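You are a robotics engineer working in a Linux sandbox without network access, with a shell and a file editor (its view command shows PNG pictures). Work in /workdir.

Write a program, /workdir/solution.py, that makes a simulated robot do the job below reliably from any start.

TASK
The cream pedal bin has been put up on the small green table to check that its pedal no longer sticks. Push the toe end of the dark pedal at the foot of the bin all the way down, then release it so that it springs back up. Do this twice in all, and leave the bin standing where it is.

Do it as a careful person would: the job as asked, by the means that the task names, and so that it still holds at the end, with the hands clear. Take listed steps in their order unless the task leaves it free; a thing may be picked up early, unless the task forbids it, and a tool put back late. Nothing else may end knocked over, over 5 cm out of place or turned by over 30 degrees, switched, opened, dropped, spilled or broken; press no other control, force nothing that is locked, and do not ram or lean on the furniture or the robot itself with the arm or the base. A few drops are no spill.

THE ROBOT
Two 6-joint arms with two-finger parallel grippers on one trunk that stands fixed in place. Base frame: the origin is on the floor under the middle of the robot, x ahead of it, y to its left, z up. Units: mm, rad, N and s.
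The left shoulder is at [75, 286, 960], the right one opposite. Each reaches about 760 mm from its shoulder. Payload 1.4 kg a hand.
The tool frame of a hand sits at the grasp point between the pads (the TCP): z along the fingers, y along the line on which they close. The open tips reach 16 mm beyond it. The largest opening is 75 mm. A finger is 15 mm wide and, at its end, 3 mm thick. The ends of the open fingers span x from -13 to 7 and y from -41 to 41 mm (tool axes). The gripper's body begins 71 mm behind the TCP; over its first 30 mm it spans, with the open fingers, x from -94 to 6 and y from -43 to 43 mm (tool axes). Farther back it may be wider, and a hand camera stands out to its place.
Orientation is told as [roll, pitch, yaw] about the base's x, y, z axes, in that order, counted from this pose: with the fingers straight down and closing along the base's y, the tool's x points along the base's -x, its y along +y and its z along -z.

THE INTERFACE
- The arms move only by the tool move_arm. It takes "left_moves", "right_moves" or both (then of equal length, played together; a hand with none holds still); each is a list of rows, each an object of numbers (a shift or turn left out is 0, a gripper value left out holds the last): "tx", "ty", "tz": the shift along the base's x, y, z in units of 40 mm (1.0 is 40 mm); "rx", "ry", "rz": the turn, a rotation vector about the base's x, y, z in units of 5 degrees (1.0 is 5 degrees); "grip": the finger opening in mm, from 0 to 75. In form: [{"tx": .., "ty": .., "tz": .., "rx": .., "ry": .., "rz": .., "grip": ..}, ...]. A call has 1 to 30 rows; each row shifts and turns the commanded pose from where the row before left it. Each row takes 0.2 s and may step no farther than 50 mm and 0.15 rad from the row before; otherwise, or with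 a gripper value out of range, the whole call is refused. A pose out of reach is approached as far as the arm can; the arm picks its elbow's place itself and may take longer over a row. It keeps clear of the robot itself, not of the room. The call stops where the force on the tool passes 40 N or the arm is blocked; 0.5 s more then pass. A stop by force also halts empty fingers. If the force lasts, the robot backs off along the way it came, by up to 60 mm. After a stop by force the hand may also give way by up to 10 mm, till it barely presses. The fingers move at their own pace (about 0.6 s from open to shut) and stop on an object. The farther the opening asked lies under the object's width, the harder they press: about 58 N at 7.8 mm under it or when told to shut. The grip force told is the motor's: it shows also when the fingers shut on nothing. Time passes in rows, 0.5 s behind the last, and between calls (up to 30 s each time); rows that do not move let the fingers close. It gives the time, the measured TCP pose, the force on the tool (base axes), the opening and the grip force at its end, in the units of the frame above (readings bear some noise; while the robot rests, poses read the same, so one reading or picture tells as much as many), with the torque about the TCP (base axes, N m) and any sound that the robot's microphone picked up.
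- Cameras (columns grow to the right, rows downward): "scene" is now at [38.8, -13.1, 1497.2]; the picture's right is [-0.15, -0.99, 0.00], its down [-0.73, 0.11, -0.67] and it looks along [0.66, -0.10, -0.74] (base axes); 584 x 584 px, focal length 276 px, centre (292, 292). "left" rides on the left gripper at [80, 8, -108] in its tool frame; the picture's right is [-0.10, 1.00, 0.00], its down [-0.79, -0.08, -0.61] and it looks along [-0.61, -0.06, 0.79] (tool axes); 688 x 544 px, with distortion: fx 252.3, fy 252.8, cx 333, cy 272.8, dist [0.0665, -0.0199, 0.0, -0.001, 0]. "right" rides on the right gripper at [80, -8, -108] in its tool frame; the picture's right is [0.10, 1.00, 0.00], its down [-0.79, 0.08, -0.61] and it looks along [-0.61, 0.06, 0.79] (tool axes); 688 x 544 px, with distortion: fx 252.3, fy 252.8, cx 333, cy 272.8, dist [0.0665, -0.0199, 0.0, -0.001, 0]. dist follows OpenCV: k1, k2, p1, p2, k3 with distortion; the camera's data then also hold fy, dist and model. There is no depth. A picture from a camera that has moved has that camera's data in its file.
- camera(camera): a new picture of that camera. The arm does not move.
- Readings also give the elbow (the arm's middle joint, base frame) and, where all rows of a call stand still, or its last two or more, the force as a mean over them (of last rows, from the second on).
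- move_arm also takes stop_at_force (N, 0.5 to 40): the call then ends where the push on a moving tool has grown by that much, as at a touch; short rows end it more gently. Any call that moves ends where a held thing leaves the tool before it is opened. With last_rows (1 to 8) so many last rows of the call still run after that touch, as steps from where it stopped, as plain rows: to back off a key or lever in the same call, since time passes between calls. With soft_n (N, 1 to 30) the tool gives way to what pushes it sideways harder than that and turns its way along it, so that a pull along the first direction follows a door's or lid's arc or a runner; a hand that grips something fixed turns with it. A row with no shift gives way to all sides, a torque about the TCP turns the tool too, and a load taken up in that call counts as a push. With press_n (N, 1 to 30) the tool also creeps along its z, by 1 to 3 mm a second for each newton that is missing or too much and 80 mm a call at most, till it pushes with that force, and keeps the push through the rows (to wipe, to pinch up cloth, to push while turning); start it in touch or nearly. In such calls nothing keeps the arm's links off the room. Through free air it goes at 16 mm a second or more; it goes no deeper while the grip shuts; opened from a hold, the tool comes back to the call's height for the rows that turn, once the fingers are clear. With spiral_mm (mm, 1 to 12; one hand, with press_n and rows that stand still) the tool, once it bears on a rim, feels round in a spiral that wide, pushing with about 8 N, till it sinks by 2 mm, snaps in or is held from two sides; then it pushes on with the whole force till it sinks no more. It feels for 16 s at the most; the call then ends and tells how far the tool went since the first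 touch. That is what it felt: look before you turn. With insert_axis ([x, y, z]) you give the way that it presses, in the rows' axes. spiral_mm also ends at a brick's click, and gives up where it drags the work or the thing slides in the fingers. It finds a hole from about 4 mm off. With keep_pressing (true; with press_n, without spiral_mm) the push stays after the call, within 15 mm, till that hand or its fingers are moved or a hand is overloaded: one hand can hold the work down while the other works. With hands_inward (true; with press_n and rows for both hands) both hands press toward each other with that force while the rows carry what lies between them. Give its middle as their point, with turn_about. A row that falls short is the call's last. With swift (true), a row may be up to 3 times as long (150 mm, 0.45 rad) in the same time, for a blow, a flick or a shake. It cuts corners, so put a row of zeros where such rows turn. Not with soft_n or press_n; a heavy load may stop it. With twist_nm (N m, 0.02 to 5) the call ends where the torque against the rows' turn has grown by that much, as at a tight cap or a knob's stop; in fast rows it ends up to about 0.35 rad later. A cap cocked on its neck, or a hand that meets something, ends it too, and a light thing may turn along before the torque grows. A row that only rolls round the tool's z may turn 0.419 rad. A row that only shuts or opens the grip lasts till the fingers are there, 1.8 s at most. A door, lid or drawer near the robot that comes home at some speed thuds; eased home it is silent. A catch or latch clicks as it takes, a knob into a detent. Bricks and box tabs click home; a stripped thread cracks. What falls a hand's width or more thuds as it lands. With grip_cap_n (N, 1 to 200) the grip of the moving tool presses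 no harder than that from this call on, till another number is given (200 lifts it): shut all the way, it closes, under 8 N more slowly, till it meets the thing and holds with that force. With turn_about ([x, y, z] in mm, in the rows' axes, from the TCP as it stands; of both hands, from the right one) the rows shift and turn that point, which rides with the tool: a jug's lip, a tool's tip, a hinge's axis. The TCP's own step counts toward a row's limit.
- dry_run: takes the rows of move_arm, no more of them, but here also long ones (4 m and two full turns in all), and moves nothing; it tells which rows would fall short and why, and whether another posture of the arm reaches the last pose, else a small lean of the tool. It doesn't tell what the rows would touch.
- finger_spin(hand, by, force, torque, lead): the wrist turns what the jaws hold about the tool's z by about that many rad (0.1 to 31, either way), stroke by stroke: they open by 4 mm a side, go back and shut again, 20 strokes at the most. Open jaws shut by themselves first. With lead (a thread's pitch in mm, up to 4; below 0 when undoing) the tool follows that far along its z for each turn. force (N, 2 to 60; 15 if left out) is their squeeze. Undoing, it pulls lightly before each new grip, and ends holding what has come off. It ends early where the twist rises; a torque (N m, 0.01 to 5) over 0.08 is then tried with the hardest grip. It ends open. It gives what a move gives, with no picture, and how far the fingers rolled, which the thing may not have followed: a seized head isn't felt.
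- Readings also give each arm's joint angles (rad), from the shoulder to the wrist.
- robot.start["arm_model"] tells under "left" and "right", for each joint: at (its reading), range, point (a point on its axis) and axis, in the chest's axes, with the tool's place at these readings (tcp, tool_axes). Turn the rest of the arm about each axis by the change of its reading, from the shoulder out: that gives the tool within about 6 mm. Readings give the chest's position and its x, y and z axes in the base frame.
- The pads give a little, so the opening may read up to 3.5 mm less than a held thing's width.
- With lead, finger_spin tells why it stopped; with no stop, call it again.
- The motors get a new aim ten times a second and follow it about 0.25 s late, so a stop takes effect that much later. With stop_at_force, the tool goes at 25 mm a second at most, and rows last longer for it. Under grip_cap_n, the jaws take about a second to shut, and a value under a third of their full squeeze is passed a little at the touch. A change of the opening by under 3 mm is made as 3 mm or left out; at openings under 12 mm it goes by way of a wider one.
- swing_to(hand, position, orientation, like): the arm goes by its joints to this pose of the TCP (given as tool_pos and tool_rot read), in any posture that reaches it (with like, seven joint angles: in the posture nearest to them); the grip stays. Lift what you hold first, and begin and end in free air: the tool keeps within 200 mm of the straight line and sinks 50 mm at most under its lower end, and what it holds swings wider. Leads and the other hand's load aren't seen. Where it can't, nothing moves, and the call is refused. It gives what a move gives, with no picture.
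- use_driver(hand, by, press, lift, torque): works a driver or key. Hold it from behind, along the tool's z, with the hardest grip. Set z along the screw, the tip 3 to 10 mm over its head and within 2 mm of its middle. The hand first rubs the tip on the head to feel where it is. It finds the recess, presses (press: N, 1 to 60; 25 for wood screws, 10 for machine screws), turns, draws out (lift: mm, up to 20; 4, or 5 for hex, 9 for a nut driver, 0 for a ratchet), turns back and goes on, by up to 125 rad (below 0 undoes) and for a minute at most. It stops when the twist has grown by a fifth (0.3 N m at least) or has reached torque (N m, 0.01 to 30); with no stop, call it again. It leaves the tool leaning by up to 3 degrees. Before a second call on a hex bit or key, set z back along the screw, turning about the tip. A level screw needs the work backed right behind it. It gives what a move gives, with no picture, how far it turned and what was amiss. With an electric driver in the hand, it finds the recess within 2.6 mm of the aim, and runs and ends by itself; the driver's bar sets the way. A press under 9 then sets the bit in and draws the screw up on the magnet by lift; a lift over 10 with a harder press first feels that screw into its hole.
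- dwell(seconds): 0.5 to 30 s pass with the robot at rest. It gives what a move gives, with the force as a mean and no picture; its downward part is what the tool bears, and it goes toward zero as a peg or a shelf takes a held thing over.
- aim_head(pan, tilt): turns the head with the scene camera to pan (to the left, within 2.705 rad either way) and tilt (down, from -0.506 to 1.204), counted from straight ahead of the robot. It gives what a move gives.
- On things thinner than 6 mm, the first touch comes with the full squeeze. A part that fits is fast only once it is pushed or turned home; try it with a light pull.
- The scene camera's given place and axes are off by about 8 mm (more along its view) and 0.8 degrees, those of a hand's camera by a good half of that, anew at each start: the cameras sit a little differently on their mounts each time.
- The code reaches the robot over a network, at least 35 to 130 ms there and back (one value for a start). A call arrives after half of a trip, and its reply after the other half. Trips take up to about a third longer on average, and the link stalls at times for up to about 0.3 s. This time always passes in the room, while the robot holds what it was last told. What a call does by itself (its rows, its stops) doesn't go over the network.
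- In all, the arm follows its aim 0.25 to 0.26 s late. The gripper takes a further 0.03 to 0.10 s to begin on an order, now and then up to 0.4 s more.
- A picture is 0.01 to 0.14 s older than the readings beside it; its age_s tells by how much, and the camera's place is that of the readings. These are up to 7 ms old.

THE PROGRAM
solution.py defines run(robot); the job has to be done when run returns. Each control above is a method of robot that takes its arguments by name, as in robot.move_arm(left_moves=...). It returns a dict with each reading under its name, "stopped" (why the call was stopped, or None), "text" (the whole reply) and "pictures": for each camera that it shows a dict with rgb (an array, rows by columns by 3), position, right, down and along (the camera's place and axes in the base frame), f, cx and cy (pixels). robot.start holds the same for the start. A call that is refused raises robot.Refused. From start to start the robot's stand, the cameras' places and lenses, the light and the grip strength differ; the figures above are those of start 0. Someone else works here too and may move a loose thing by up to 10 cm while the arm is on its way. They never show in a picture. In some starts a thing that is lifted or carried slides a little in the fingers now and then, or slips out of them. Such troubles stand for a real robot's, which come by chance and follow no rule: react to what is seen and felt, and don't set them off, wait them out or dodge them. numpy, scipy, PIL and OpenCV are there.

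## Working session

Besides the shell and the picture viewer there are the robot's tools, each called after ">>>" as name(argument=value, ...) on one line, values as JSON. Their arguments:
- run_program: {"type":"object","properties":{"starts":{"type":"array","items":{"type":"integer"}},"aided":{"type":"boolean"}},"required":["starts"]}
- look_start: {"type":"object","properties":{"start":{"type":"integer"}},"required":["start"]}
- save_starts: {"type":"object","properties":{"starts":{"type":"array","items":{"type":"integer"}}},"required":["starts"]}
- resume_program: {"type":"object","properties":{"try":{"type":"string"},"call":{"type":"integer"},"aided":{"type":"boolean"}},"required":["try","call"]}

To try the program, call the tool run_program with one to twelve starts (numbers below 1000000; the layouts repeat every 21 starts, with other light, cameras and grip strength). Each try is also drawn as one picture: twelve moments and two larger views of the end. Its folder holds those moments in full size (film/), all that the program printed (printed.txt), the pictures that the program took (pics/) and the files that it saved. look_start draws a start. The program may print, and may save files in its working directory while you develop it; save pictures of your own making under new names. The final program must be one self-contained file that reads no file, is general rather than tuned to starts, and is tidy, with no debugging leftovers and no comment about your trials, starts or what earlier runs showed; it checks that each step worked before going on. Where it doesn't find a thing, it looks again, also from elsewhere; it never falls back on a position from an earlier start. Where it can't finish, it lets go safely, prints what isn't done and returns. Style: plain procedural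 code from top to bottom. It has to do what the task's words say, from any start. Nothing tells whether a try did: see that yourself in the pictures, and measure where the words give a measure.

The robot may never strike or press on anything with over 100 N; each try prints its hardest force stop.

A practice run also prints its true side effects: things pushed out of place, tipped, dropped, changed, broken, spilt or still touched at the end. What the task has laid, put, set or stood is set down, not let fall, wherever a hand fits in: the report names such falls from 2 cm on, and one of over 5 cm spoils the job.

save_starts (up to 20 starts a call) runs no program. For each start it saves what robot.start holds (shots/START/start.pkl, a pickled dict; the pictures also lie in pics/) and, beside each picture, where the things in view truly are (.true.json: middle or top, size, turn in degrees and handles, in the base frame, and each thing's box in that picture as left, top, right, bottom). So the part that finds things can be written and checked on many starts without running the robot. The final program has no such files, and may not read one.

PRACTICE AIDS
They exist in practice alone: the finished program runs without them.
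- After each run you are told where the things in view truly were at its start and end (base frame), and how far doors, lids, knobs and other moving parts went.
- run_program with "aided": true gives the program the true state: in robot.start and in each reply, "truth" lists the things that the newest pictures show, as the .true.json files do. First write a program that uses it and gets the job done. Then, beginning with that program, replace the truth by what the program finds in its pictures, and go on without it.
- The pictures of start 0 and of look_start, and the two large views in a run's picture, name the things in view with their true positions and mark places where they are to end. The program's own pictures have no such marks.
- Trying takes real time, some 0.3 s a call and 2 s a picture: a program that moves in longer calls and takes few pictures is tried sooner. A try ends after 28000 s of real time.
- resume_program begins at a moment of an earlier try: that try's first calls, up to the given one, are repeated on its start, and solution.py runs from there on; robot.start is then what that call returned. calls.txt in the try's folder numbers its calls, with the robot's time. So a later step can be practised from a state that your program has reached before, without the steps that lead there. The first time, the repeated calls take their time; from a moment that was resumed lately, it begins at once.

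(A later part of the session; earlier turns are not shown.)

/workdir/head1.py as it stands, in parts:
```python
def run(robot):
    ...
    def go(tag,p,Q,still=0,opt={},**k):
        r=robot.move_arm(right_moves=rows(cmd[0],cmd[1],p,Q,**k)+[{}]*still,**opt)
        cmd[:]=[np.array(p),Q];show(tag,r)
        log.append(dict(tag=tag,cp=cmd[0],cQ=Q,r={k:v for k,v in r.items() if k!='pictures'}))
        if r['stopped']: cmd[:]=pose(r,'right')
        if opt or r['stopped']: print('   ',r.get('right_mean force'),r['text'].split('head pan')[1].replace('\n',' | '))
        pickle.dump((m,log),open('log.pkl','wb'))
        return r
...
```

```bash
cd /workdir && cat > part_vision.py <<'E'
"""Push the pedal of the cream bin all the way down and let it spring back, twice.

The head camera finds the bin, a hand camera guides the shut fingertips onto the
pedal, and the arm's soft joints are wound up like a spring to push it down.
Units are mm, rad and N.
"""
import cv2
import numpy as np
from scipy.ndimage import map_coordinates
from scipy.optimize import least_squares
from scipy.spatial.transform import Rotation

# The bin in its own frame: origin on the table under its middle, z up, pedal towards -x.
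RADIUS, FOOT_TOP, RIM_BOTTOM, LID_TOP = 124.0, 24.5, 336.0, 360.0
PEDAL_MIDDLE = np.array([-151.0, 0.0, 36.0])
PEDAL_HALF = np.array([26.0, 48.0, 8.0])
PEDAL_CORNER = 13.0
STROKE = PEDAL_MIDDLE[2] - PEDAL_HALF[2]
TOE = PEDAL_MIDDLE + [-7.0, 0.0, PEDAL_HALF[2]]


def unit(vectors):
    return vectors / np.linalg.norm(vectors, axis=-1, keepdims=True)


def turn(vector):
    return Rotation.from_rotvec(vector).as_matrix()


def turn_between(before, after):
    return Rotation.from_matrix(after @ before.T).as_rotvec()


def ring(radius, height, angles):
    return np.stack([radius * np.cos(angles), radius * np.sin(angles), height + 0 * angles], -1)


# ---------------------------------------------------------------- pictures

def take_picture(robot, camera):
    """A new picture, with maps (0 to 1) of how green, light and dark each pixel is."""
    pic = dict(robot.camera(camera=camera)["pictures"][camera])
    rgb = cv2.GaussianBlur(np.asarray(pic["rgb"], np.float32), (0, 0), 0.7)
    bright = rgb.mean(2) >= 0.8 * np.percentile(rgb.mean(2), 75)
    r, g, b = np.moveaxis(rgb / np.median(rgb[bright], axis=0), 2, 0)
    green = np.clip((g - r) / (g + r + 0.05) / 0.16 - 0.35, 0, 1) * (g > 0.9 * b)
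    light = np.clip(((r + g + b) / 3 - 0.42) / 0.3, 0, 1)
    pic.update(green=green, light=light * (1 - green), dark=(1 - light) * (1 - green))
    pic["axes"] = np.array([pic["right"], pic["down"], pic["along"]]).T
    return pic


def project(pic, points):
    """Pixels of base-frame points; what is behind the camera lands outside the picture."""
    local = (points - pic["position"]) @ pic["axes"]
    depth = np.maximum(local[..., 2], 1e-3)
    x, y = np.clip(local[..., 0] / depth, -1.7, 1.7), np.clip(local[..., 1] / depth, -1.7, 1.7)
    k1, k2, p1, p2, k3 = pic.get("dist", [0.0] * 5)
    r2 = np.minimum(x * x + y * y, 3.0)
    gain = 1 + r2 * (k1 + r2 * (k2 + r2 * k3))
    u = x * gain + 2 * p1 * x * y + p2 * (r2 + 2 * x * x)
    v = y * gain + 2 * p2 * x * y + p1 * (r2 + 2 * y * y)
    return np.stack([pic["cx"] + pic["f"] * u, pic["cy"] + pic.get("fy", pic["f"]) * v], -1)


def sample(image, pixels):
    """Values of a colour map at pixels, NaN outside the picture."""
    return map_coordinates(image, [pixels[..., 1], pixels[..., 0]], order=1, cval=np.nan)


# ---------------------------------------------------------------- finding the bin

def clear_of_pedal(eye, points):
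    """Which points of the bin the pedal does not hide from this eye (all in the bin's frame)."""
    share = (PEDAL_MIDDLE[2] - eye[2]) / (points[:, 2] - eye[2])
    crossing = (eye + share[:, None] * (points - eye) - PEDAL_MIDDLE)[:, :2]
    return (share < 0) | (share > 1) | np.any(np.abs(crossing) > PEDAL_HALF[:2] + 12, axis=1)


def visible_arc(eye, count):
    """Angles round the bin from one side of its outline to the other."""
    span = np.arccos(min(1.0, RADIUS / np.hypot(eye[0], eye[1])))
    return np.arctan2(eye[1], eye[0]) + span * np.linspace(-1, 1, count)


def colour_patches(eye):
    """Groups of points on and round the bin, each with the colour it shows to this eye."""
    arc = visible_arc(eye, 13)
    rings = [("light", ring(RADIUS, FOOT_TOP + 20, arc[1:-1])), ("light", ring(RADIUS, 130, arc[1:-1])),
             ("dark", ring(RADIUS, FOOT_TOP / 2, arc[1:-1])), ("green", ring(RADIUS + 20, 0, arc)),
             ("green", ring(RADIUS + 50, 0, arc))]
    if eye[2] > LID_TOP:
        rings += [("light", ring(RADIUS, RIM_BOTTOM - 25, arc[1:-1])),
                  ("dark", ring(RADIUS, RIM_BOTTOM + 7, arc[1:-1]))]
    pedal = PEDAL_MIDDLE + [[x, y, 0] for x in (-16, 0, 16) for y in (-36, 0, 36)]
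    beside = PEDAL_MIDDLE + [[-15, -64, 0], [-40, -35, 0], [-40, 0, 0], [-40, 35, 0], [-15, 64, 0]]
    return [(colour, points[clear_of_pedal(eye, points)]) for colour, points in rings] + [
        ("dark", pedal), ("dark", pedal), ("green", beside)]


def outlines(eye):
    """Edges seen from this eye, each as (part, colour, sign of its step across, points, directions)."""
    arc = visible_arc(eye, 44)
    level = ring(1, 0, arc[2:-2] + np.pi / 2)
    lines = [("body", "dark", -1, ring(RADIUS, 0, arc[2:-2]), level),
             ("body", "dark", 1, ring(RADIUS, FOOT_TOP, arc[2:-2]), level)]
    if eye[2] > LID_TOP:
        lines.append(("body", "dark", -1, ring(RADIUS, RIM_BOTTOM, arc[2:-2]), level))
    heights = np.linspace(FOOT_TOP + 10, 120, 10)
    for angle, up in ((arc[0], -1.0), (arc[-1], 1.0)):
        lines.append(("body", "green", 1, ring(RADIUS, heights, np.full(10, angle)), np.tile([0, 0, up], (10, 1))))
    edges = []
    for part, colour, sign, points, ways in lines:
        seen = clear_of_pedal(eye, points)
        edges.append((part, colour, sign, points[seen], ways[seen]))

    spokes = ring(1, 0, np.linspace(0, 2 * np.pi, 60, endpoint=False))
    box = spokes / np.abs(spokes).max(1, keepdims=True) * PEDAL_HALF
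    inner = (PEDAL_HALF - PEDAL_CORNER) * [1, 1, 0]
    core = np.clip(box, -inner, inner)
    outward = unit(box - core)
    spine = PEDAL_MIDDLE + core + (PEDAL_CORNER - PEDAL_HALF[2]) * outward
    ways = np.cross([0, 0, 1], outward)
    return edges + [("pedal", "dark", -1, spine + PEDAL_HALF[2] * unit(np.cross(ways, eye - spine)), ways)]


def search_bin(pic, guess, reach, step):
    """The pose on a grid round the guess whose colours agree best with the picture."""
    grid = np.meshgrid(*[np.arange(-limit, limit + 1, step) for limit in reach])
    places = guess[0] + np.stack(grid, -1).reshape(-1, 3)
    best_score, best = -1.0, guess
    for yaw in (0.0, -0.25, 0.25, -0.5, 0.5):
        axes = guess[1] @ turn([0, 0, yaw])
        score = np.zeros(len(places))
        for colour, points in colour_patches((pic["position"] - guess[0]) @ axes):
            seen = sample(pic[colour], project(pic, places[:, None] + points @ axes.T))
            score += np.nan_to_num(seen, nan=0.6).sum(1) / max(1, len(points))
        if score.max() > best_score:
            best_score, best = score.max(), (places[score.argmax()], axes)
    return best


def match_edges(pic, place, axes, window):
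    """Look across each expected edge that is in the picture for its step in colour."""
    offsets = np.arange(-window - 1, window + 1.1, 0.5)
    shifts = offsets[2:-2]
    matches = []
    for part, colour, sign, points, ways in outlines((pic["position"] - place) @ axes):
        pixels = project(pic, place + points @ axes.T)
        normals = unit(project(pic, place + (points + ways) @ axes.T) - pixels + 1e-9)[:, ::-1] * [-1, 1]
        profile = sample(pic[colour], pixels[:, None] + offsets[:, None] * normals[:, None])
        rise = np.nan_to_num(sign * (profile[:, 4:] - profile[:, :-4])).clip(0)
        peak = (rise * np.exp(-0.5 * (shifts / window) ** 2)).argmax(1)
        weight = rise ** 2 * (np.abs(shifts - shifts[peak, None]) <= 1.5)
        found = pixels + (weight @ shifts / (weight.sum(1) + 1e-9))[:, None] * normals
        sharp = rise[np.arange(len(peak)), peak] > 0.2
        inside = np.isfinite(sample(pic[colour], pixels))
        matches.append([column[inside] for column in (points, normals, found, sharp, np.full(len(peak), part))])
    return [np.concatenate(column) for column in zip(*matches)]


def fit_bin(pic, pose, slant, windows):
    """Settle the bin's pose on the picture's edges; None unless both body and pedal are there.

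    slant is how far the camera's axes may be off.
    """
    place, axes = pose
    for window in windows:
        points, normals, found, sharp, parts = match_edges(pic, place, axes, window)
        if sharp.sum() < 30:
            return None

        def misfit(change):
            turned = turn(change[3:]) @ axes
            gaps = np.sum((project(pic, place + change[:3] + points @ turned.T) - found) * normals, axis=1)
            return np.r_[gaps * sharp, turned[:2, 2] / slant]

        fit = least_squares(misfit, np.zeros(6), loss="cauchy", f_scale=max(0.7, window / 5),
                            x_scale=[100, 100, 100, 1, 1, 1])
        place, axes = place + fit.x[:3], turn(fit.x[3:]) @ axes
    agree = sharp & (np.abs(fit.fun[:-2]) < 1.2)
    pedal, body = agree[parts == "pedal"], agree[parts == "body"]
    STAT[:]=[pedal.sum(),body.sum(),len(body)]
    if pedal.sum() < 36 or body.sum() < max(12, 0.5 * len(body)) or axes[2, 2] < np.cos(4 * slant):
        return None
    return place, axes
STAT=[]
E
cat > tv2.py <<'E'
import pickle,glob,time,sys
from part_vision import *
np.set_printoptions(precision=1,suppress=True,linewidth=200)
class Rb:
    def __init__(s,p):s.p=p
    def camera(s,camera):return {'pictures':{camera:s.p}}
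M,items=pickle.load(open('cal.pkl','rb'))
rng=np.random.default_rng(0)
for f,d,P,A in items:
    pic=take_picture(Rb(d['pic']),'c');t=time.time();res=[]
    for k in range(1 if d['cam']=='scene' else 6):
        if d['cam']=='scene':
            c=search_bin(pic,(np.array([750,0,800.]),np.eye(3)),(300,400,150),15)
            r=fit_bin(pic,c,0.015,(6,6,4,3,2))
        else:
            g=d['ped']+[154,0,-44]+rng.uniform(-1,1,3)*[80,80,15]
            c=search_bin(pic,(g,turn([0,0,rng.uniform(-.3,.3)])),(104,104,40),8)
            r=fit_bin(pic,c,0.07,(20,16,12,8,5,3,3))
        ce=np.linalg.norm(c[0]+c[1]@TOE-P-A@TOE)
        res.append('%2.0f/'%ce+('--' if r is None else '%.1f'%np.linalg.norm(r[0]+r[1]@TOE-P-A@TOE))+str([int(s) for s in STAT]).replace(' ',''))
    print(f[9:-9],d['cam'],d['tag'],*res,round((time.time()-t)/len(res),1))
E
python3 tv2.py
```

```text
start0 scene scene 11/9.3[55,102,108] 2.3
start0 left far 15/1.9[54,34,36] 25/1.9[54,34,36] 66/1.9[54,34,36] 10/1.9[54,34,36] 57/1.9[54,34,36] 47/1.9[54,34,36] 0.3
start0 left mid 33/1.6[57,24,26] 50/1.6[57,24,26] 18/1.7[57,24,27] 49/1.7[57,24,26]  9/1.6[57,24,26]  9/1.6[57,24,26] 0.2
start0 left near 37/2.0[43,24,27] 17/2.0[43,24,27] 27/2.0[43,24,27] 26/2.0[43,24,27] 32/2.0[43,24,27] 32/2.0[43,24,27] 0.2
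start0 right far 16/0.8[54,30,31] 13/0.8[54,30,31] 24/0.8[54,30,31] 22/0.8[54,30,31] 12/0.8[54,30,31]  5/0.8[54,30,31] 0.2
start0 right mid 26/1.1[56,22,23] 12/1.1[56,22,23] 27/1.1[56,22,23] 24/1.1[56,22,23]  5/1.1[56,22,23] 11/1.1[56,22,23] 0.2
start0 right near 19/1.1[50,21,23] 21/1.1[50,21,23] 13/1.1[50,21,23] 28/1.1[50,21,23] 11/1.0[49,20,23] 22/1.0[49,20,23] 0.2
start1 scene scene 10/6.7[57,105,107] 2.1
start1 left far 19/1.1[52,33,34] 21/1.1[52,33,34] 42/1.1[52,33,34]  4/1.1[52,33,34] 41/1.1[52,33,34] 24/1.1[52,33,34] 0.2
start1 left mid 13/1.1[58,24,27] 11/1.1[58,24,27] 10/1.1[58,24,27] 34/1.1[58,24,27] 11/1.1[58,24,27]  8/1.1[58,24,27] 0.2
start1 left near 22/2.1[44,24,26] 13/2.1[44,24,26] 34/2.1[44,24,26] 38/2.1[44,24,26] 28/2.1[44,24,26] 64/2.1[44,24,26] 0.3
start1 right far 14/1.2[50,32,34] 55/1.2[50,32,34] 43/1.2[50,32,34] 45/1.2[50,32,34] 59/1.2[50,32,34] 53/1.2[50,32,34] 0.2
start1 right mid 35/1.6[55,22,24] 48/1.6[55,22,24] 21/1.6[55,22,24] 50/1.6[55,22,24] 26/1.6[55,22,24] 43/1.6[55,22,24] 0.3
start1 right near 36/0.9[48,17,23] 36/0.9[48,17,23] 45/0.9[48,17,23] 36/0.9[48,17,23] 26/0.9[48,17,23] 25/0.9[48,17,23] 0.3
start10 scene scene  8/9.0[58,100,108] 2.2
start10 left far 49/1.6[52,33,35] 38/1.6[52,33,35] 32/1.6[52,33,35] 44/1.6[52,33,35] 30/1.6[52,33,35] 23/1.6[52,33,35] 0.2
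start10 left mid 19/1.2[58,23,25] 27/1.2[58,23,25] 35/1.2[58,23,25] 17/1.4[58,23,25] 41/1.2[58,23,25] 19/1.2[58,23,25] 0.2
start10 left near 24/1.3[48,22,26] 10/1.3[48,22,26] 34/1.2[48,22,26] 23/1.3[48,22,26] 22/1.2[48,22,26] 35/1.3[48,22,26] 0.2
start10 right far 19/1.9[52,30,32] 17/2.0[52,30,32] 39/1.9[52,30,32]  9/1.9[52,30,32] 50/1.9[52,30,32] 25/1.9[52,30,32] 0.2
start10 right mid 25/1.4[55,22,24] 32/1.4[55,22,24]  9/1.4[55,22,24] 20/1.4[55,22,24] 38/1.4[55,22,24] 43/1.4[55,22,24] 0.2
start10 right near 14/2.1[49,22,25] 29/2.1[49,22,25]  9/2.1[49,22,25] 36/2.1[49,22,25] 31/2.1[49,22,25] 10/2.1[49,22,25] 0.2
start13 scene scene 25/9.9[53,106,108] 2.1
start13 left far 53/1.4[51,34,36] 10/1.4[51,34,36] 29/1.4[51,34,36] 25/1.4[51,34,36] 24/1.4[51,34,36] 49/1.4[51,34,36] 0.2
start13 left mid 52/0.9[55,20,25] 19/0.9[55,20,25] 40/0.9[55,20,25] 42/0.9[55,20,25] 21/0.9[55,20,25] 46/0.9[55,20,25] 0.2
start13 left near 31/2.3[42,23,26] 21/2.3[42,23,26] 25/2.3[42,23,26] 27/2.3[42,23,26] 65/2.3[42,23,26] 10/2.3[42,23,26] 0.2
start13 right far 11/0.6[52,32,33] 22/0.6[52,32,33]  5/0.6[52,32,33] 13/0.6[52,32,33] 10/0.6[52,32,33] 33/0.6[52,32,33] 0.2
start13 right mid  5/0.6[55,24,27] 19/0.6[55,24,27] 35/0.6[55,24,27] 12/0.6[55,24,27] 34/0.6[55,24,27] 21/0.6[55,24,27] 0.2
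start13 right near 38/0.9[47,21,27] 15/0.9[47,21,27] 39/0.9[47,21,27] 36/0.9[47,21,27] 52/0.9[47,21,27] 44/0.9[47,21,27] 0.3
start18 scene scene 13/2.6[55,103,107] 2.1
start18 left far 39/0.8[52,38,39] 56/0.6[52,38,39] 30/0.8[52,38,39] 27/0.8[52,38,39] 23/0.8[52,38,39] 42/0.8[52,38,39] 0.2
start18 left mid 52/1.1[57,26,29] 46/1.1[57,26,29]  9/1.1[57,26,29] 12/1.1[57,26,29] 11/1.1[57,26,29] 34/1.1[57,26,29] 0.2
start18 left near 27/0.5[48,17,26] 10/0.5[48,17,26] 21/0.5[48,17,26] 53/0.5[48,17,26] 36/0.5[48,17,26] 31/0.5[48,17,26] 0.3
start18 right far 39/0.5[52,27,28] 20/0.5[52,27,28] 36/0.5[52,27,28] 21/0.5[52,27,28] 21/0.5[52,27,28]  9/0.5[52,27,28] 0.2
start18 right mid 36/0.4[55,17,21] 36/0.4[55,17,21] 21/0.4[55,17,21] 20/0.4[55,17,21] 31/0.4[55,17,21] 33/0.4[55,17,21] 0.2
start18 right near 23/0.2[55,13,19] 15/0.2[55,13,19] 23/0.2[55,13,19] 19/0.2[55,13,19] 13/0.2[55,13,19]  7/0.2[55,13,19] 0.2
start19 scene scene 21/2.8[57,101,108] 2.0
start19 left far 14/2.2[53,34,36] 19/2.2[53,34,36] 20/2.2[53,34,36] 15/2.2[53,34,36] 17/2.2[53,34,36] 52/2.2[53,34,36] 0.2
start19 left mid 32/1.6[56,26,29] 11/1.6[56,26,29] 57/1.6[56,26,29] 18/1.6[56,26,29] 33/1.6[56,26,29] 26/1.6[56,26,29] 0.2
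start19 left near 24/2.3[46,26,29] 43/2.3[46,26,29] 19/2.3[46,26,29] 51/2.3[46,26,29]  8/2.3[46,26,29] 26/2.3[46,26,29] 0.3
start19 right far 54/1.0[51,27,29] 10/1.0[51,27,29] 40/1.0[51,27,29] 22/1.0[51,27,29] 38/1.0[51,27,29] 64/1.0[51,27,29] 0.2
start19 right mid 36/0.5[56,17,21] 35/0.5[56,17,21]  6/0.5[56,17,21] 28/0.5[56,17,21] 31/0.5[56,17,21] 47/0.5[56,17,21] 0.2
start19 right near 40/0.2[46,14,22] 38/0.2[46,14,22] 27/0.2[46,14,22]  6/0.2[46,14,22] 16/0.2[46,14,22] 37/0.2[46,14,22] 0.3
start2 scene scene 15/9.0[56,99,108] 2.1
start2 left far 46/2.2[53,29,30] 10/2.2[53,29,30] 18/2.2[53,29,30] 11/2.2[53,29,30] 23/2.2[53,29,30]  7/2.2[53,29,30] 0.2
start2 left mid 11/0.8[57,20,23] 21/0.8[57,20,23] 33/0.8[57,20,23] 24/0.8[57,20,23] 26/0.8[57,20,23] 22/0.8[57,20,23] 0.2
start2 left near 11/2.0[46,23,25] 27/2.0[46,23,25] 18/2.0[46,23,25] 37/2.0[46,23,25] 26/2.0[46,23,25] 13/2.0[46,23,25] 0.3
start2 right far 12/1.7[50,27,29] 60/1.7[50,27,29] 25/1.7[50,27,29] 29/1.7[50,27,29] 27/1.7[50,27,29] 18/1.7[50,27,29] 0.2
start2 right mid 20/1.4[55,20,22] 34/1.4[55,20,22] 17/1.4[55,20,22]  7/1.4[55,20,22] 15/1.4[55,20,22] 31/1.4[55,20,22] 0.3
start2 right near 47/1.0[56,16,23] 19/1.0[56,16,23] 30/1.0[56,16,23] 30/1.0[56,16,23] 38/1.0[56,16,23] 13/1.0[56,16,23] 0.3
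start4 scene scene 27/5.1[57,99,108] 2.1
start4 left far 28/0.8[53,31,32] 52/0.8[53,31,32] 17/0.8[53,31,32] 29/0.8[53,31,32] 30/0.8[53,31,32] 35/0.8[53,31,32] 0.2
start4 left mid 29/1.4[56,22,24] 12/1.4[56,22,24] 15/1.4[56,22,24] 38/1.4[56,22,24] 44/1.4[56,22,24] 25/1.4[56,22,24] 0.2
start4 left near 56/1.5[49,21,23]  9/1.5[49,21,23] 34/1.5[49,21,23] 10/1.5[49,21,23]  5/1.5[49,21,23] 10/1.5[49,21,23] 0.2
start4 right far 38/2.2[53,36,38] 47/2.2[53,36,38] 12/2.2[53,36,38] 44/2.2[53,36,38] 53/2.2[53,36,38] 25/2.2[53,36,38] 0.3
start4 right mid  9/1.6[55,27,29] 14/1.6[55,27,29] 36/1.6[55,27,29] 44/1.6[55,27,29] 19/1.6[55,27,29] 24/1.6[55,27,29] 0.2
start4 right near 59/2.4[43,27,30] 10/2.4[43,27,30] 22/2.4[43,27,30] 17/2.4[43,27,30]  5/2.4[43,27,30] 85/2.4[43,27,30] 0.3
start5 scene scene 70/5.7[56,105,108] 2.1
start5 left far 28/1.4[56,29,30] 27/1.4[56,29,30] 13/1.4[56,29,30]  8/1.4[56,29,30] 30/1.4[56,29,30]  3/1.4[56,29,30] 0.2
start5 left mid 13/0.7[57,21,25] 37/0.7[57,21,25] 19/0.7[57,21,25] 46/0.7[57,21,25]  9/0.7[57,21,25] 16/0.7[57,21,25] 0.3
start5 left near 34/2.5[44,26,28] 21/2.5[44,26,28] 59/2.5[44,26,28] 26/2.5[44,26,28] 38/2.5[44,26,28] 43/2.5[44,26,28] 0.3
start5 right far 25/1.1[52,44,46] 32/1.1[52,44,46] 18/1.1[52,44,46] 41/1.1[52,44,46] 60/1.1[52,44,46] 43/1.1[52,44,46] 0.2
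start5 right mid  8/1.7[55,28,30] 26/1.7[55,28,30] 47/1.7[55,28,30] 24/1.7[55,28,30] 35/1.7[55,28,30] 43/1.7[55,28,30] 0.2
start5 right near  3/1.0[47,23,30] 28/1.0[47,23,30] 38/1.0[47,23,30] 34/1.0[47,23,30] 53/1.0[47,23,30] 31/1.0[47,23,30] 0.3
start6 scene scene  4/3.1[56,107,108] 2.1
start6 left far 11/0.5[52,30,31] 11/0.5[52,30,31] 55/0.5[52,30,31] 17/0.5[52,30,31] 54/0.5[52,30,31] 23/0.5[52,30,31] 0.2
start6 left mid 18/1.6[57,24,25]  9/1.6[57,24,25] 68/1.6[57,24,25] 22/1.6[57,24,25]  6/1.6[57,24,25] 21/1.6[57,24,25] 0.2
start6 left near 16/1.9[44,21,23] 34/1.9[44,21,23] 28/2.0[44,21,23] 25/1.9[44,21,23]  6/1.9[44,21,23]  7/1.9[44,21,23] 0.2
start6 right far 22/1.3[51,30,32] 27/1.3[51,30,32] 49/1.3[51,30,32] 50/1.3[51,30,32] 26/1.3[51,30,32] 28/1.3[51,30,32] 0.2
start6 right mid  7/0.9[55,21,23] 28/0.9[55,21,23] 32/0.9[55,21,23]  5/0.9[55,21,23] 40/0.9[55,21,23] 13/0.9[55,21,23] 0.2
start6 right near 25/0.4[46,14,23] 25/0.5[46,15,24] 26/0.5[46,15,24]  7/0.5[46,15,24] 62/0.4[46,14,23] 24/0.5[46,15,24] 0.3
start7 scene scene 13/2.4[57,99,108] 2.5
start7 left far 35/0.8[52,37,38]  7/0.8[52,37,38] 27/0.8[52,37,38]  8/0.9[52,37,38] 52/0.8[52,37,38]  4/0.8[52,37,38] 0.3
start7 left mid 43/1.3[56,27,29] 21/1.4[56,27,29] 31/1.3[56,27,29] 10/1.3[56,27,29]  6/1.4[56,27,29] 23/1.3[56,27,29] 0.3
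start7 left near 38/1.8[46,25,28] 47/1.8[46,25,28] 56/1.8[46,25,28] 59/1.7[46,25,28] 45/1.8[46,25,28] 22/1.8[46,25,28] 0.3
start7 right far  7/0.8[50,24,26] 17/0.8[50,24,26] 19/0.8[50,24,26] 28/0.8[50,24,26]  8/0.8[50,24,26] 25/0.8[50,24,26] 0.2
start7 right mid 35/1.1[53,16,19] 10/1.1[53,16,19] 27/1.1[53,16,19] 13/1.1[53,16,19] 15/1.1[53,17,20] 29/1.1[53,16,19] 0.2
start7 right near 17/0.7[55,13,20] 10/0.7[55,13,20] 20/0.7[55,13,20]  9/0.7[55,13,20] 12/0.7[55,13,20] 21/0.7[55,13,20] 0.3
start8 scene scene 19/1.9[55,106,108] 2.1
start8 left far 37/0.9[53,32,33] 53/0.9[53,32,33]  8/0.9[53,32,33] 28/0.9[53,32,33] 43/0.9[53,32,33] 17/0.9[53,32,33] 0.2
start8 left mid 17/1.3[58,25,27]  4/1.3[58,25,27]  3/1.3[58,25,27] 37/1.3[58,25,27] 25/1.3[58,25,27] 12/1.3[58,25,27] 0.2
start8 left near  6/1.1[48,23,26] 27/1.1[48,22,26] 41/1.2[48,22,25] 30/1.2[48,22,25] 11/1.1[48,22,26] 20/1.3[48,22,25] 0.3
start8 right far 39/1.1[52,30,32] 10/1.1[52,30,32] 13/1.1[52,30,32] 24/1.1[52,30,32]  3/1.1[52,30,32] 21/1.1[52,30,32] 0.3
start8 right mid 23/1.3[56,23,24] 23/1.3[56,23,24] 11/1.3[56,23,24] 32/1.3[56,23,24] 32/1.3[56,23,24] 19/1.3[56,23,24] 0.3
start8 right near 29/2.0[45,24,26] 36/2.0[45,24,26] 47/2.0[45,24,26] 43/2.0[45,24,26] 30/2.0[45,24,26] 13/2.1[45,24,26] 0.3
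```

```bash
cd /workdir && python3 - <<'E'
s=open('part_vision.py').read()
s=s.replace("    STAT[:]=[pedal.sum(),body.sum(),len(body)]\n","").replace("STAT=[]\n","")
s=s.replace("pedal.sum() < 36 or body.sum() < max(12, 0.5 * len(body))","pedal.mean() < 0.5 or body.sum() < max(12, 0.4 * len(body))")
s=s.replace("    if pedal.mean() < 0.5","    if pedal.sum() < 30")
s=s.replace("visible_arc(eye, 44)","visible_arc(eye, 64)").replace("arc[2:-2]","arc[3:-3]")
s=s.replace('''TOE = PEDAL_MIDDLE + [-7.0, 0.0, PEDAL_HALF[2]]
''','''TOE = PEDAL_MIDDLE + [-7.0, 0.0, PEDAL_HALF[2]]

# The arm: its moving joints, their stiffness (N mm per rad) and, in the tool's
# frame, the middle of the shut fingers' end and the corner that its camera sees.
JOINTS = [0, 1, 3, 4, 5, 6]
STIFFNESS = np.array([80e3, 80e3, 80e3, 10e3, 10e3, 10e3])
FINGERS_DOWN = np.diag([-1.0, 1.0, -1.0])
FINGER_END = np.array([-3.0, 0.0, 16.0])
FINGER_CORNER = np.array([5.0, 0.0, 16.0])

# How far the command leads the hand while it rests on the pedal and while it
# pushes. Much more than either and the arm takes itself for blocked.
RESTING_LEAD, PUSHING_LEAD = 34.0, 205.0
STROKES_WANTED = 2
''')
open('part_vision.py','w').write(s)
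E
cat > part_job.py <<'E'


def find_bin(robot):
    """The bin's pose from the head camera, looking round if need be; None if it is not seen."""
    for pan, tilt in ((0.0, 0.7), (0.0, 0.5), (0.45, 0.7), (-0.45, 0.7), (0.0, 0.9)):
        robot.aim_head(pan=pan, tilt=tilt)
        pic = take_picture(robot, "scene")
        heading = turn([0, 0, pan])
        rough = search_bin(pic, (heading @ [750.0, 0.0, 800.0], heading), (300, 390, 150), 15)
        pose = fit_bin(pic, rough, 0.015, (8, 6, 6, 4, 3, 2))
        if pose is not None:
            return pose
    return None


def lid_is_open(robot, bin_pose):
    """Whether the head camera sees the bin's dark mouth instead of its light lid."""
    pic = take_picture(robot, "scene")
    mouth = np.array([[0.0, y, LID_TOP - 10] for y in range(-50, 51, 10)])
    return np.nan_to_num(sample(pic["dark"], project(pic, bin_pose[0] + mouth @ bin_pose[1].T))).mean() > 0.5


def find_fingertip(pic, arm):
    """How well the shut fingers' wedge shows (up to 1), and where their end is in the camera's frame."""
    position, axes = arm["pose"]
    corner = position + axes @ FINGER_CORNER
    expected = project(pic, corner)
    down, across = np.mgrid[-6:25, -18:19]
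    wedge = ((down >= 0) & (np.abs(across) <= 3 + 0.35 * down)).astype(np.float32)
    left, top = np.round(expected).astype(int) - [18 + 30, 6 + 30]
    near = pic["dark"][top:top + 31 + 60, left:left + 37 + 60].astype(np.float32)
    _, score, _, best = cv2.minMaxLoc(cv2.matchTemplate(near, wedge, cv2.TM_CCOEFF_NORMED))
    shift = (np.add(best, [left + 18, top + 6]) - expected) / pic["f"] * ((corner - pic["position"]) @ pic["along"])
    return score, (position + axes @ FINGER_END - pic["position"]) @ pic["axes"] + np.r_[shift, 0]


def sight_pedal(robot, arm):
    """Update arm["bin"] from the hand camera and give the fingertips' offset from the toe, in the bin's axes.

    None if the bin with its raised pedal, or the fingers, are not seen.
    """
    for _ in range(2):
        pic = take_picture(robot, arm["side"])
        arm["fingertip"] = max(arm["fingertip"], find_fingertip(pic, arm), key=lambda found: found[0])
        pose = fit_bin(pic, arm["bin"], 0.07, (12, 8, 5, 3, 3))
        if pose is None:
            pose = fit_bin(pic, search_bin(pic, arm["bin"], (104, 104, 40), 8), 0.07, (20, 16, 12, 8, 5, 3, 3))
        score, fingertip = arm["fingertip"]
        if pose is not None and score > 0.6:
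            arm["bin"] = pose
            return (pic["position"] + pic["axes"] @ fingertip - pose[0]) @ pose[1] - TOE
    return None


# ---------------------------------------------------------------- moving an arm

def read_arm(arm, reply):
    side = arm["side"]
    axes = Rotation.from_euler("xyz", reply[side + "_tool_rot"]).as_matrix() @ FINGERS_DOWN
    arm["pose"] = (np.array(reply[side + "_tool_pos"], float), axes)
    arm["joints"] = np.array(reply[side + "_joint angles"], float)[JOINTS]


def new_arm(robot, side):
    """What is known of one arm; "pose" is where its tool is read, "aim" where it is commanded."""
    arm = {"side": side, "outward": 1 if side == "left" else -1,
           "model": robot.start["arm_model"][side], "fingertip": (-1.0, None)}
    read_arm(arm, robot.start)
    arm["aim"] = arm["pose"]
    return arm


def follow(robot, arm, aims):
    """Command the tool through these poses, one a row, with the fingers shut."""
    rows = []
    for before, after in zip([arm["aim"]] + aims, aims):
        step = np.r_[(after[0] - before[0]) / 40, np.degrees(turn_between(before[1], after[1])) / 5]
        rows.append(dict(zip(("tx", "ty", "tz", "rx", "ry", "rz"), step.tolist()), grip=0))
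    reply = robot.move_arm(**{arm["side"] + "_moves": rows})
    read_arm(arm, reply)
    arm["aim"] = arm["pose"] if reply["stopped"] else aims[-1]
    return reply


def move_to(robot, arm, position, axes, pace):
    """A straight move through free air at pace mm a row; True if the hand got there."""
    start, start_axes = arm["aim"]
    spin = turn_between(start_axes, axes)
    count = min(30, 1 + int(max(np.linalg.norm(position - start) / pace, np.linalg.norm(spin) / 0.12)))
    shares = np.linspace(0, 1, count + 1)[1:]
    reply = follow(robot, arm, [(start + s * (position - start), turn(s * spin) @ start_axes) for s in shares])
    return not reply["stopped"] and np.linalg.norm(arm["pose"][0] - position) < 40


def park(robot, arm):
    """Hold the hand in front of its shoulder, clear of the table and of the head's view."""
    position = np.array([280.0, 300.0 * arm["outward"], 1000.0])
    return any(move_to(robot, arm, position, FINGERS_DOWN, 35) for _ in range(2))


def arm_chain(model, angles):
    """The tool's position, axes and Jacobian at these joint angles."""
    rotation, offset, hinges = np.eye(3), np.zeros(3), []
    for joint, angle in zip(JOINTS, angles):
        point, axis = np.array(model["point"][joint]), np.array(model["axis"][joint])
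        hinges.append((rotation @ point + offset, rotation @ axis))
        bend = turn(axis * (angle - model["at"][joint]))
        rotation, offset = rotation @ bend, rotation @ (point - bend @ point) + offset
    position = rotation @ model["tcp"] + offset
    jacobian = np.array([np.r_[np.cross(axis, position - point), axis] for point, axis in hinges]).T
    return position, rotation @ np.array(model["tool_axes"]).T, jacobian


def bear_down(robot, arm, base, lean, rows, leads, depths):
    """Sink the fingertips from base by depths while the command leads them by leads, both given at these rows.

    Each joint is commanded ahead in proportion to its share of the load, so the
    fingertips keep their place and push down, and towards the bin by lean.
    """
    position, axes, jacobian = arm_chain(arm["model"], arm["joints"])
    push = arm["bin"][1] @ [lean, -0.4 * lean * arm["outward"], -1.0]
    wind = jacobian.T @ np.r_[push, np.cross(axes @ FINGER_END, push)] / STIFFNESS
    wind /= np.linalg.norm(jacobian[:3] @ wind)
    sink = np.linalg.solve(jacobian, [0, 0, -1, 0, 0, 0])
    aims = []
    for row in range(rows[-1] + 1):
        angles = arm["joints"] + np.interp(row, rows, leads) * wind + np.interp(row, rows, depths) * sink
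        wound, wound_axes, _ = arm_chain(arm["model"], angles)
        aims.append((base[0] + wound - position, wound_axes @ axes.T @ base[1]))
    return follow(robot, arm, aims)


# ---------------------------------------------------------------- the job

def standoff_pose(arm, bin_pose):
    """A pose well before and above the pedal, the hand slanted so that only its fingertips will come near the bin."""
    place, axes = bin_pose
    toe = place + axes @ TOE
    distance = np.linalg.norm(toe[:2] - arm["model"]["point"][1][:2])
    slant = np.interp(distance, [640, 740], [42, 60])
    heading = np.degrees(np.arctan2(axes[1, 0], axes[0, 0])) - 20 * arm["outward"]
    hand = Rotation.from_euler("ZYZ", [heading, -slant, -90 * arm["outward"]], degrees=True).as_matrix() @ FINGERS_DOWN
    return toe + axes @ [-150, 50 * arm["outward"], 100] - hand @ FINGER_END, hand


def land_on_toe(robot, arm, hand):
    """Bring the fingertips down on the toe step by step, by eye; True once they rest on it."""
    drift = np.zeros(3)
    for _ in range(4):
        offset = sight_pedal(robot, arm)
        for waypoint in ([-55, 10 * arm["outward"], 70], [-5, 0, 40], [0, 0, 15]):
            if offset is None:
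                return False
            if offset[0] < waypoint[0] - 25 or offset[2] > waypoint[2] + 5:
                position = arm["aim"][0] + arm["bin"][1] @ (waypoint - drift - offset)
                if not move_to(robot, arm, position, hand, 15):
                    return False
                offset = sight_pedal(robot, arm)
        if offset is None:
            return False

        above = arm["aim"][0] - arm["bin"][1] @ ((offset + drift) * [1, 1, 0])
        if np.linalg.norm(above - arm["aim"][0]) < 25 and offset[2] < 40:
            bear_down(robot, arm, (above, hand), 0.25, [0, 5, 8, 10], [0, 0, RESTING_LEAD, RESTING_LEAD],
                      [0] + [offset[2] + 1] * 3)
            offset = sight_pedal(robot, arm)
            if offset is not None and -7 < offset[0] < 10 and abs(offset[1]) < 20 and abs(offset[2]) < 10:
                return True
            if offset is not None:
                drift += 0.7 * np.clip(offset, -12, 12) * [1, 1, 0]
        if not move_to(robot, arm, above + [0, 0, 35], hand, 10):
            return False
    return False


def push_pedal(robot, arm):
    """Push from resting on the toe, and keep the pedal down; gives its travel and whether it clicked.

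    If it falls short, push again at a steeper lean, at which the arm is stiffer.
    """
    top = arm["pose"][0][2]
    travel, clicked = 0.0, False
    for lean in (0.25, 0.45):
        left = max(0.0, STROKE - travel)
        reply = bear_down(robot, arm, arm["pose"], lean, [0, 4, 12, 15, 21, 27],
                          [RESTING_LEAD, 0.4 * PUSHING_LEAD, 0.8 * PUSHING_LEAD, PUSHING_LEAD, PUSHING_LEAD, RESTING_LEAD],
                          [0, 0.15 * left, left + 2, left + 2, left + 2, left])
        clicked |= "click" in (reply.get("heard") or "")
        travel = top - arm["pose"][0][2]
        if travel > STROKE - 2:
            break
    return travel, clicked


def work_pedal(robot, arm, bin_pose, hand, strokes):
    """From the standoff, make the strokes still wanted and note in strokes whether each went all the way."""
    arm["bin"] = bin_pose
    if sight_pedal(robot, arm) is None or np.linalg.norm(arm["bin"][0] - bin_pose[0]) > 60:
        return
    while len(strokes) < STROKES_WANTED and land_on_toe(robot, arm, hand):
        clear = arm["pose"][0] + arm["bin"][1] @ [-5, 0, 55]
        travel, clicked = push_pedal(robot, arm)
        opened = lid_is_open(robot, bin_pose)
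        counts = clicked or (opened and travel > 0.8 * STROKE)
        if counts:
            strokes.append(opened and travel > STROKE - 4)
        print(f"Pedal pushed down {travel:.0f} mm of {STROKE:.0f}, lid {'open' if opened else 'shut'}.")
        lifted = move_to(robot, arm, clear, hand, 6)
        if not (counts and lifted) or lid_is_open(robot, bin_pose):
            return


def run(robot):
    left, right = new_arm(robot, "left"), new_arm(robot, "right")
    if not (park(robot, left) and park(robot, right)):
        print("Not done: the arms could not be moved out of the view.")
        return

    strokes = []
    bin_pose = stood = find_bin(robot)
    for _ in range(4):
        if bin_pose is None or len(strokes) == STROKES_WANTED or lid_is_open(robot, bin_pose):
            break
        stood = bin_pose
        arm = left if (bin_pose[0] + bin_pose[1] @ TOE)[1] > 40 else right
        standoff, hand = standoff_pose(arm, bin_pose)
        if move_to(robot, arm, standoff, hand, 35):
            try:
                work_pedal(robot, arm, bin_pose, hand, strokes)
            except robot.Refused as refusal:
                print("A move was refused:", refusal)
            move_to(robot, arm, standoff, hand, 20)
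        if not park(robot, arm):
            print(f"Not done: the hand could not be drawn back after {len(strokes)} strokes.")
            return
        bin_pose = find_bin(robot)

    if len(strokes) < STROKES_WANTED or not all(strokes):
        print(f"Not done: {sum(strokes)} of {STROKES_WANTED} strokes went all the way down.")
    elif bin_pose is None or lid_is_open(robot, bin_pose):
        print("Not done: the bin is not seen with its pedal up and its lid shut.")
    elif np.linalg.norm(bin_pose[0] - stood[0]) > 30:
        print("Not done: the bin no longer stands where it stood.")
    else:
        print("Done: the pedal went all the way down and sprang back twice.")
E
cat > part_dev.py <<'E'


import pickle
np.set_printoptions(precision=1, suppress=True)
_run, _sight, _bear = run, sight_pedal, bear_down
LOG = []
def sight_pedal(robot, arm):
    o = _sight(robot, arm)
    print('  see', None if o is None else o, end='')
    return o
def bear_down(robot, arm, base, lean, rows, leads, depths):
    r = _bear(robot, arm, base, lean, rows, leads, depths)
    print('\n bear', lean, arm['pose'][0], r['stopped'], r.get('heard'), [q['now'] for q in r.get('truth', []) if 'now' in q], end=' ')
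    return r
class Proxy:
    def __init__(s, r): s.r = r; s.start = r.start; s.Refused = r.Refused
    def __getattr__(s, n):
        def f(**k):
            r = getattr(s.r, n)(**k); LOG.append((n, k, r))
            if r.get('stopped'): print('STOP', r['stopped'])
            if n == 'camera' and k['camera'] == 'scene': print(' [sc', [q['now'] for q in r.get('truth', []) if 'now' in q], end='] ')
            return r
        return f
def run(robot):
    try: _run(Proxy(robot))
    finally: pickle.dump(LOG, open('log.pkl', 'wb'))
E
cat part_vision.py part_job.py part_dev.py > solution.py && python3 -c "import solution"
```

```text
(no output)
```

>>> run_program(starts=[0,1,2], aided=true)

```text
start 0: the program ran to its end; ended at 55 s after 34 calls; force stops 0; side effects: none; picture: runs/013_start0/film.png
truly, at the start (base frame, mm): pedal middle [620.0, -50.0, 839.0], turned to -0.0 degrees (shut 0.0, open 6.0)
truly, at the end (base frame, mm): pedal middle [620.0, -50.0, 839.0], turned to -0.0 degrees (shut 0.0, open 6.0)
truly, parts that move: pedal turns from 0 (shut) to 6 (open) degrees: -0 at the start, -0 to 6.5 on the way, -0 at the end; pedal bin lid turns from 0 (shut) to 94 (open) degrees: -0 at the start, -0 to -0 on the way, -0 at the end
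 [sc [-0.0]]  [sc [-0.0]]   see [-162.5  -35.5  123.3]  see [-162.4  -35.1  123.4]  see [-60.3  -9.4  58. ]  see [-4.2  0.4 40.7]  see [ 1.4  1.8 21. ]
 bear 0.25 [608.1 -61.1 849. ] None None [0.0, -0.0]   see [ 0.3  0.6 -1.7]
 bear 0.25 [608.6 -59.9 821. ] None click [6.5]  [sc [6.5]] Pedal pushed down 28 mm of 28, lid open.
 [sc [-0.0, -0.0]]   see [-4.  -0.9 35.3]  see [ 1.6  2.1 39.4]
 bear 0.25 [605.9 -60.8 849.5] None None [0.0, -0.0]   see [-1.8  0.7 -1.6]
 bear 0.25 [606.9 -60.2 820.5] None click [6.5]  [sc [6.5]] Pedal pushed down 29 mm of 28, lid open.
 [sc [-0.0, -0.0]]  [sc [-0.0]]  [sc [-0.0]] Done: the pedal went all the way down and sprang back twice.

start 1: the program ran to its end; ended at 55 s after 34 calls; force stops 0; side effects: none; picture: runs/013_start1/film.png
truly, at the start (base frame, mm): pedal middle [570.0, 0.0, 839.0], turned to -0.0 degrees (shut 0.0, open 6.0)
truly, at the end (base frame, mm): pedal middle [570.0, 0.0, 839.0], turned to -0.0 degrees (shut 0.0, open 6.0)
truly, parts that move: pedal turns from 0 (shut) to 6 (open) degrees: -0 at the start, -0 to 6.5 on the way, -0 at the end; pedal bin lid turns from 0 (shut) to 94 (open) degrees: -0 at the start, -0 to -0 on the way, -0 at the end
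 [sc [-0.0]]  [sc [-0.0]]   see [-173.9  -51.4  115.3]  see [-174.   -51.6  115.2]  see [-63.7  -4.4  63.1]  see [-1.5  4.5 42.6]  see [ 2.1 -1.5 18.4]
 bear 0.25 [563.7  -7.8 853.8] None None [0.0, -0.0]   see [ 2.5 -1.  -1. ]
 bear 0.25 [564.2  -7.6 825.4] None click [6.5]  [sc [6.5]] Pedal pushed down 28 mm of 28, lid open.
 [sc [-0.0, -0.0]]   see [-3.3 -1.7 41.2]  see [ 1.5  2.3 38.1]
 bear 0.25 [560.1  -6.4 853.5] None None [0.0, -0.0]   see [-1.   0.5 -1. ]
 bear 0.25 [560.9  -6.  824.9] None click [6.5]  [sc [6.5]] Pedal pushed down 29 mm of 28, lid open.
 [sc [-0.0, -0.0]]  [sc [-0.0]]  [sc [-0.0]] Done: the pedal went all the way down and sprang back twice.

start 2: the program ran to its end; ended at 56 s after 34 calls; force stops 0; side effects: none; picture: runs/013_start2/film.png
truly, at the start (base frame, mm): pedal middle [620.0, 0.0, 839.0], turned to -0.0 degrees (shut 0.0, open 6.0)
truly, at the end (base frame, mm): pedal middle [620.0, 0.0, 839.0], turned to -0.0 degrees (shut 0.0, open 6.0)
truly, parts that move: pedal turns from 0 (shut) to 6 (open) degrees: -0 at the start, -0 to 6.5 on the way, -0 at the end; pedal bin lid turns from 0 (shut) to 94 (open) degrees: -0 at the start, -0 to -0 on the way, -0 at the end
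 [sc [-0.0]]  [sc [-0.0]]   see [-169.2  -52.7  111.5]  see [-169.4  -53.2  111.3]  see [-59.4  -8.3  59.1]  see [-4.2 -2.  37.7]  see [ 0.1 -0.2 20.7]
 bear 0.25 [614.9 -10.2 846.1] None None [0.0, -0.0]   see [2.8 0.2 0.6]
 bear 0.25 [622.9  -5.5 818. ] None click [6.5]  [sc [6.5]] Pedal pushed down 28 mm of 28, lid open.
 [sc [-0.0, -0.0]]   see [ 0.8 -0.6 38.6]  see [ 0.3 -1.  28.3]
 bear 0.25 [609.6  -9.3 846.9] None None [0.0, -0.0]   see [-1.3 -0.4  0. ]
 bear 0.25 [611.4 -10.5 818.3] None click [6.5]  [sc [6.5]] Pedal pushed down 29 mm of 28, lid open.
 [sc [-0.0, -0.0]]  [sc [-0.0]]  [sc [-0.0]] Done: the pedal went all the way down and sprang back twice.
```

View /workdir/runs/013_start2/film.png

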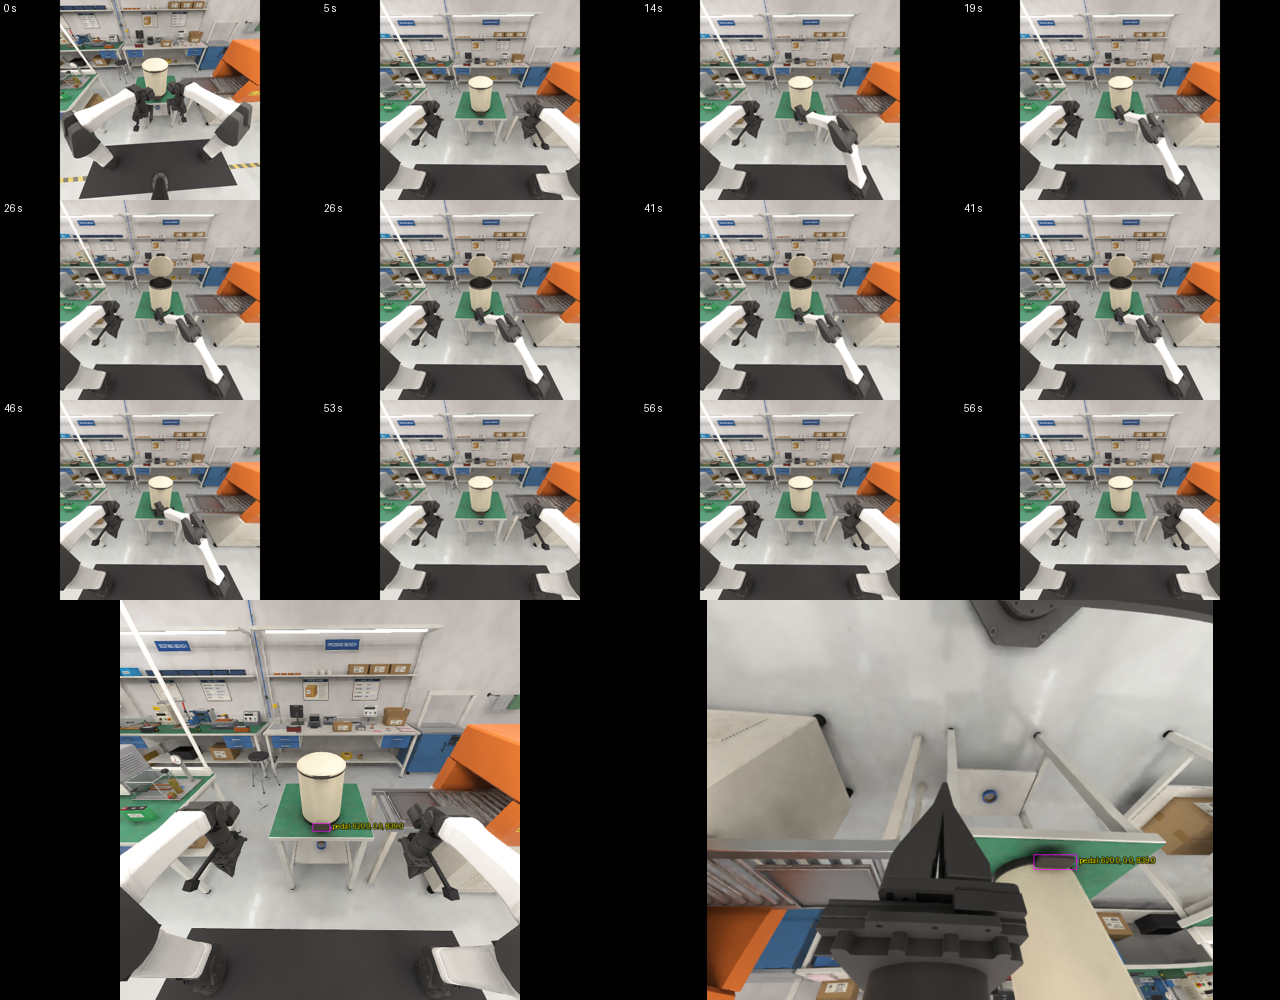

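```bash
cd /workdir && cat runs/013_start2/calls.txt | cut -c1-150; ls runs/013_start2/pics | grep png | tr '\n' ' '
```

```text
1 2.0 s move_arm
2 3.6 s move_arm
3 4.8 s aim_head
4 4.9 s camera
5 7.0 s camera
6 11.0 s move_arm
7 11.1 s camera
8 11.2 s camera
9 13.7 s move_arm
10 13.8 s camera
11 15.2 s move_arm
12 15.3 s camera
13 16.4 s move_arm
14 16.4 s camera
15 19.3 s move_arm
16 19.4 s camera
17 25.7 s move_arm
18 25.8 s camera
19 30.6 s move_arm
20 30.7 s camera
21 30.9 s camera
22 31.9 s move_arm
23 32.0 s camera
24 34.9 s move_arm
25 34.9 s camera
26 41.2 s move_arm
27 41.3 s camera
28 45.9 s move_arm
29 46.3 s camera
30 48.7 s move_arm
31 52.7 s move_arm
32 53.8 s aim_head
33 53.9 s camera
34 56.0 s camera
000_left.png 000_right.png 000_scene.png 004_scene.png 005_scene.png 007_right.png 008_right.png 011_right.png 013_right.png 015_right.png 018_right.png 021_scene.png 023_scene.png 024_right.png 026_right.png 028_right.png 031_scene.png 033_scene.png 038_scene.png 039_scene.png 
```

```bash
cd /workdir && python3 - <<'E'
s=open('part_job.py').read()
a=s.index('def land_on_toe');b=s.index('def push_pedal')
s=s[:a]+'''def land_on_toe(robot, arm, hand):
    """Bring the fingertips down on the toe, looking before each step; True once they rest on it."""
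    for _ in range(14):
        offset = sight_pedal(robot, arm)
        if offset is None:
            return False
        aside, height = np.linalg.norm(offset[:2]), offset[2]
        if aside > 15 or height > 28:
            if aside > 100:
                waypoint = [-55, 10 * arm["outward"], 70]
            elif aside > 15 or height > 50:
                waypoint = [-5, 0, 40]
            else:
                waypoint = [0, 0, 15]
            if not move_to(robot, arm, arm["aim"][0] + arm["bin"][1] @ (waypoint - offset), hand, 15):
                return False
            continue

        above = arm["aim"][0] - arm["bin"][1] @ [offset[0], offset[1], 0]
        bear_down(robot, arm, (above, hand), 0.25, rows=[0, 5, 8, 10],
                  leads=[0, 0, RESTING_LEAD, RESTING_LEAD], depths=[0] + [height + 1] * 3)
        offset = sight_pedal(robot, arm)
        if offset is not None and -7 < offset[0] < 10 and abs(offset[1]) < 20 and abs(offset[2]) < 12:
            return True
        if not move_to(robot, arm, above + [0, 0, 35], hand, 10):
            return False
    return False


'''+s[b:]
s=s.replace('''    None if the bin with its raised pedal, or the fingers, are not seen.
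''','''    None if the fingers are not seen, or the bin with its pedal raised is not near where the head saw it.
''')
s=s.replace('''        if pose is not None and score > 0.6:
''','''        if pose is not None and score > 0.6 and np.linalg.norm(toe_of(pose) - arm["expected toe"]) < 70:
''')
s=s.replace('''def find_bin(robot):''','''def toe_of(bin_pose):
    return bin_pose[0] + bin_pose[1] @ TOE


def find_bin(robot):''')
s=s.replace('''    arm["bin"] = bin_pose
    if sight_pedal(robot, arm) is None or np.linalg.norm(arm["bin"][0] - bin_pose[0]) > 60:
        return
''','''    arm["bin"], arm["expected toe"] = bin_pose, toe_of(bin_pose)
''')
s=s.replace('''    place, axes = bin_pose
    toe = place + axes @ TOE
''','''    toe, axes = toe_of(bin_pose), bin_pose[1]
''')
s=s.replace("(bin_pose[0] + bin_pose[1] @ TOE)[1] > 40","toe_of(bin_pose)[1] > 40")
open('part_job.py','w').write(s)
d=open('part_dev.py').read()
d=d.replace("print('  see', None if o is None else o, end='')","print(' ', None if o is None else o.round().astype(int), end='')")
d=d.replace("if n == 'camera' and k['camera'] == 'scene': print(' [sc', [q['now'] for q in r.get('truth', []) if 'now' in q], end='] ')","pass")
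open('part_dev.py','w').write(d)
E
cat part_vision.py part_job.py part_dev.py > solution.py && python3 -c "import solution"
```

```text
(no output)
```

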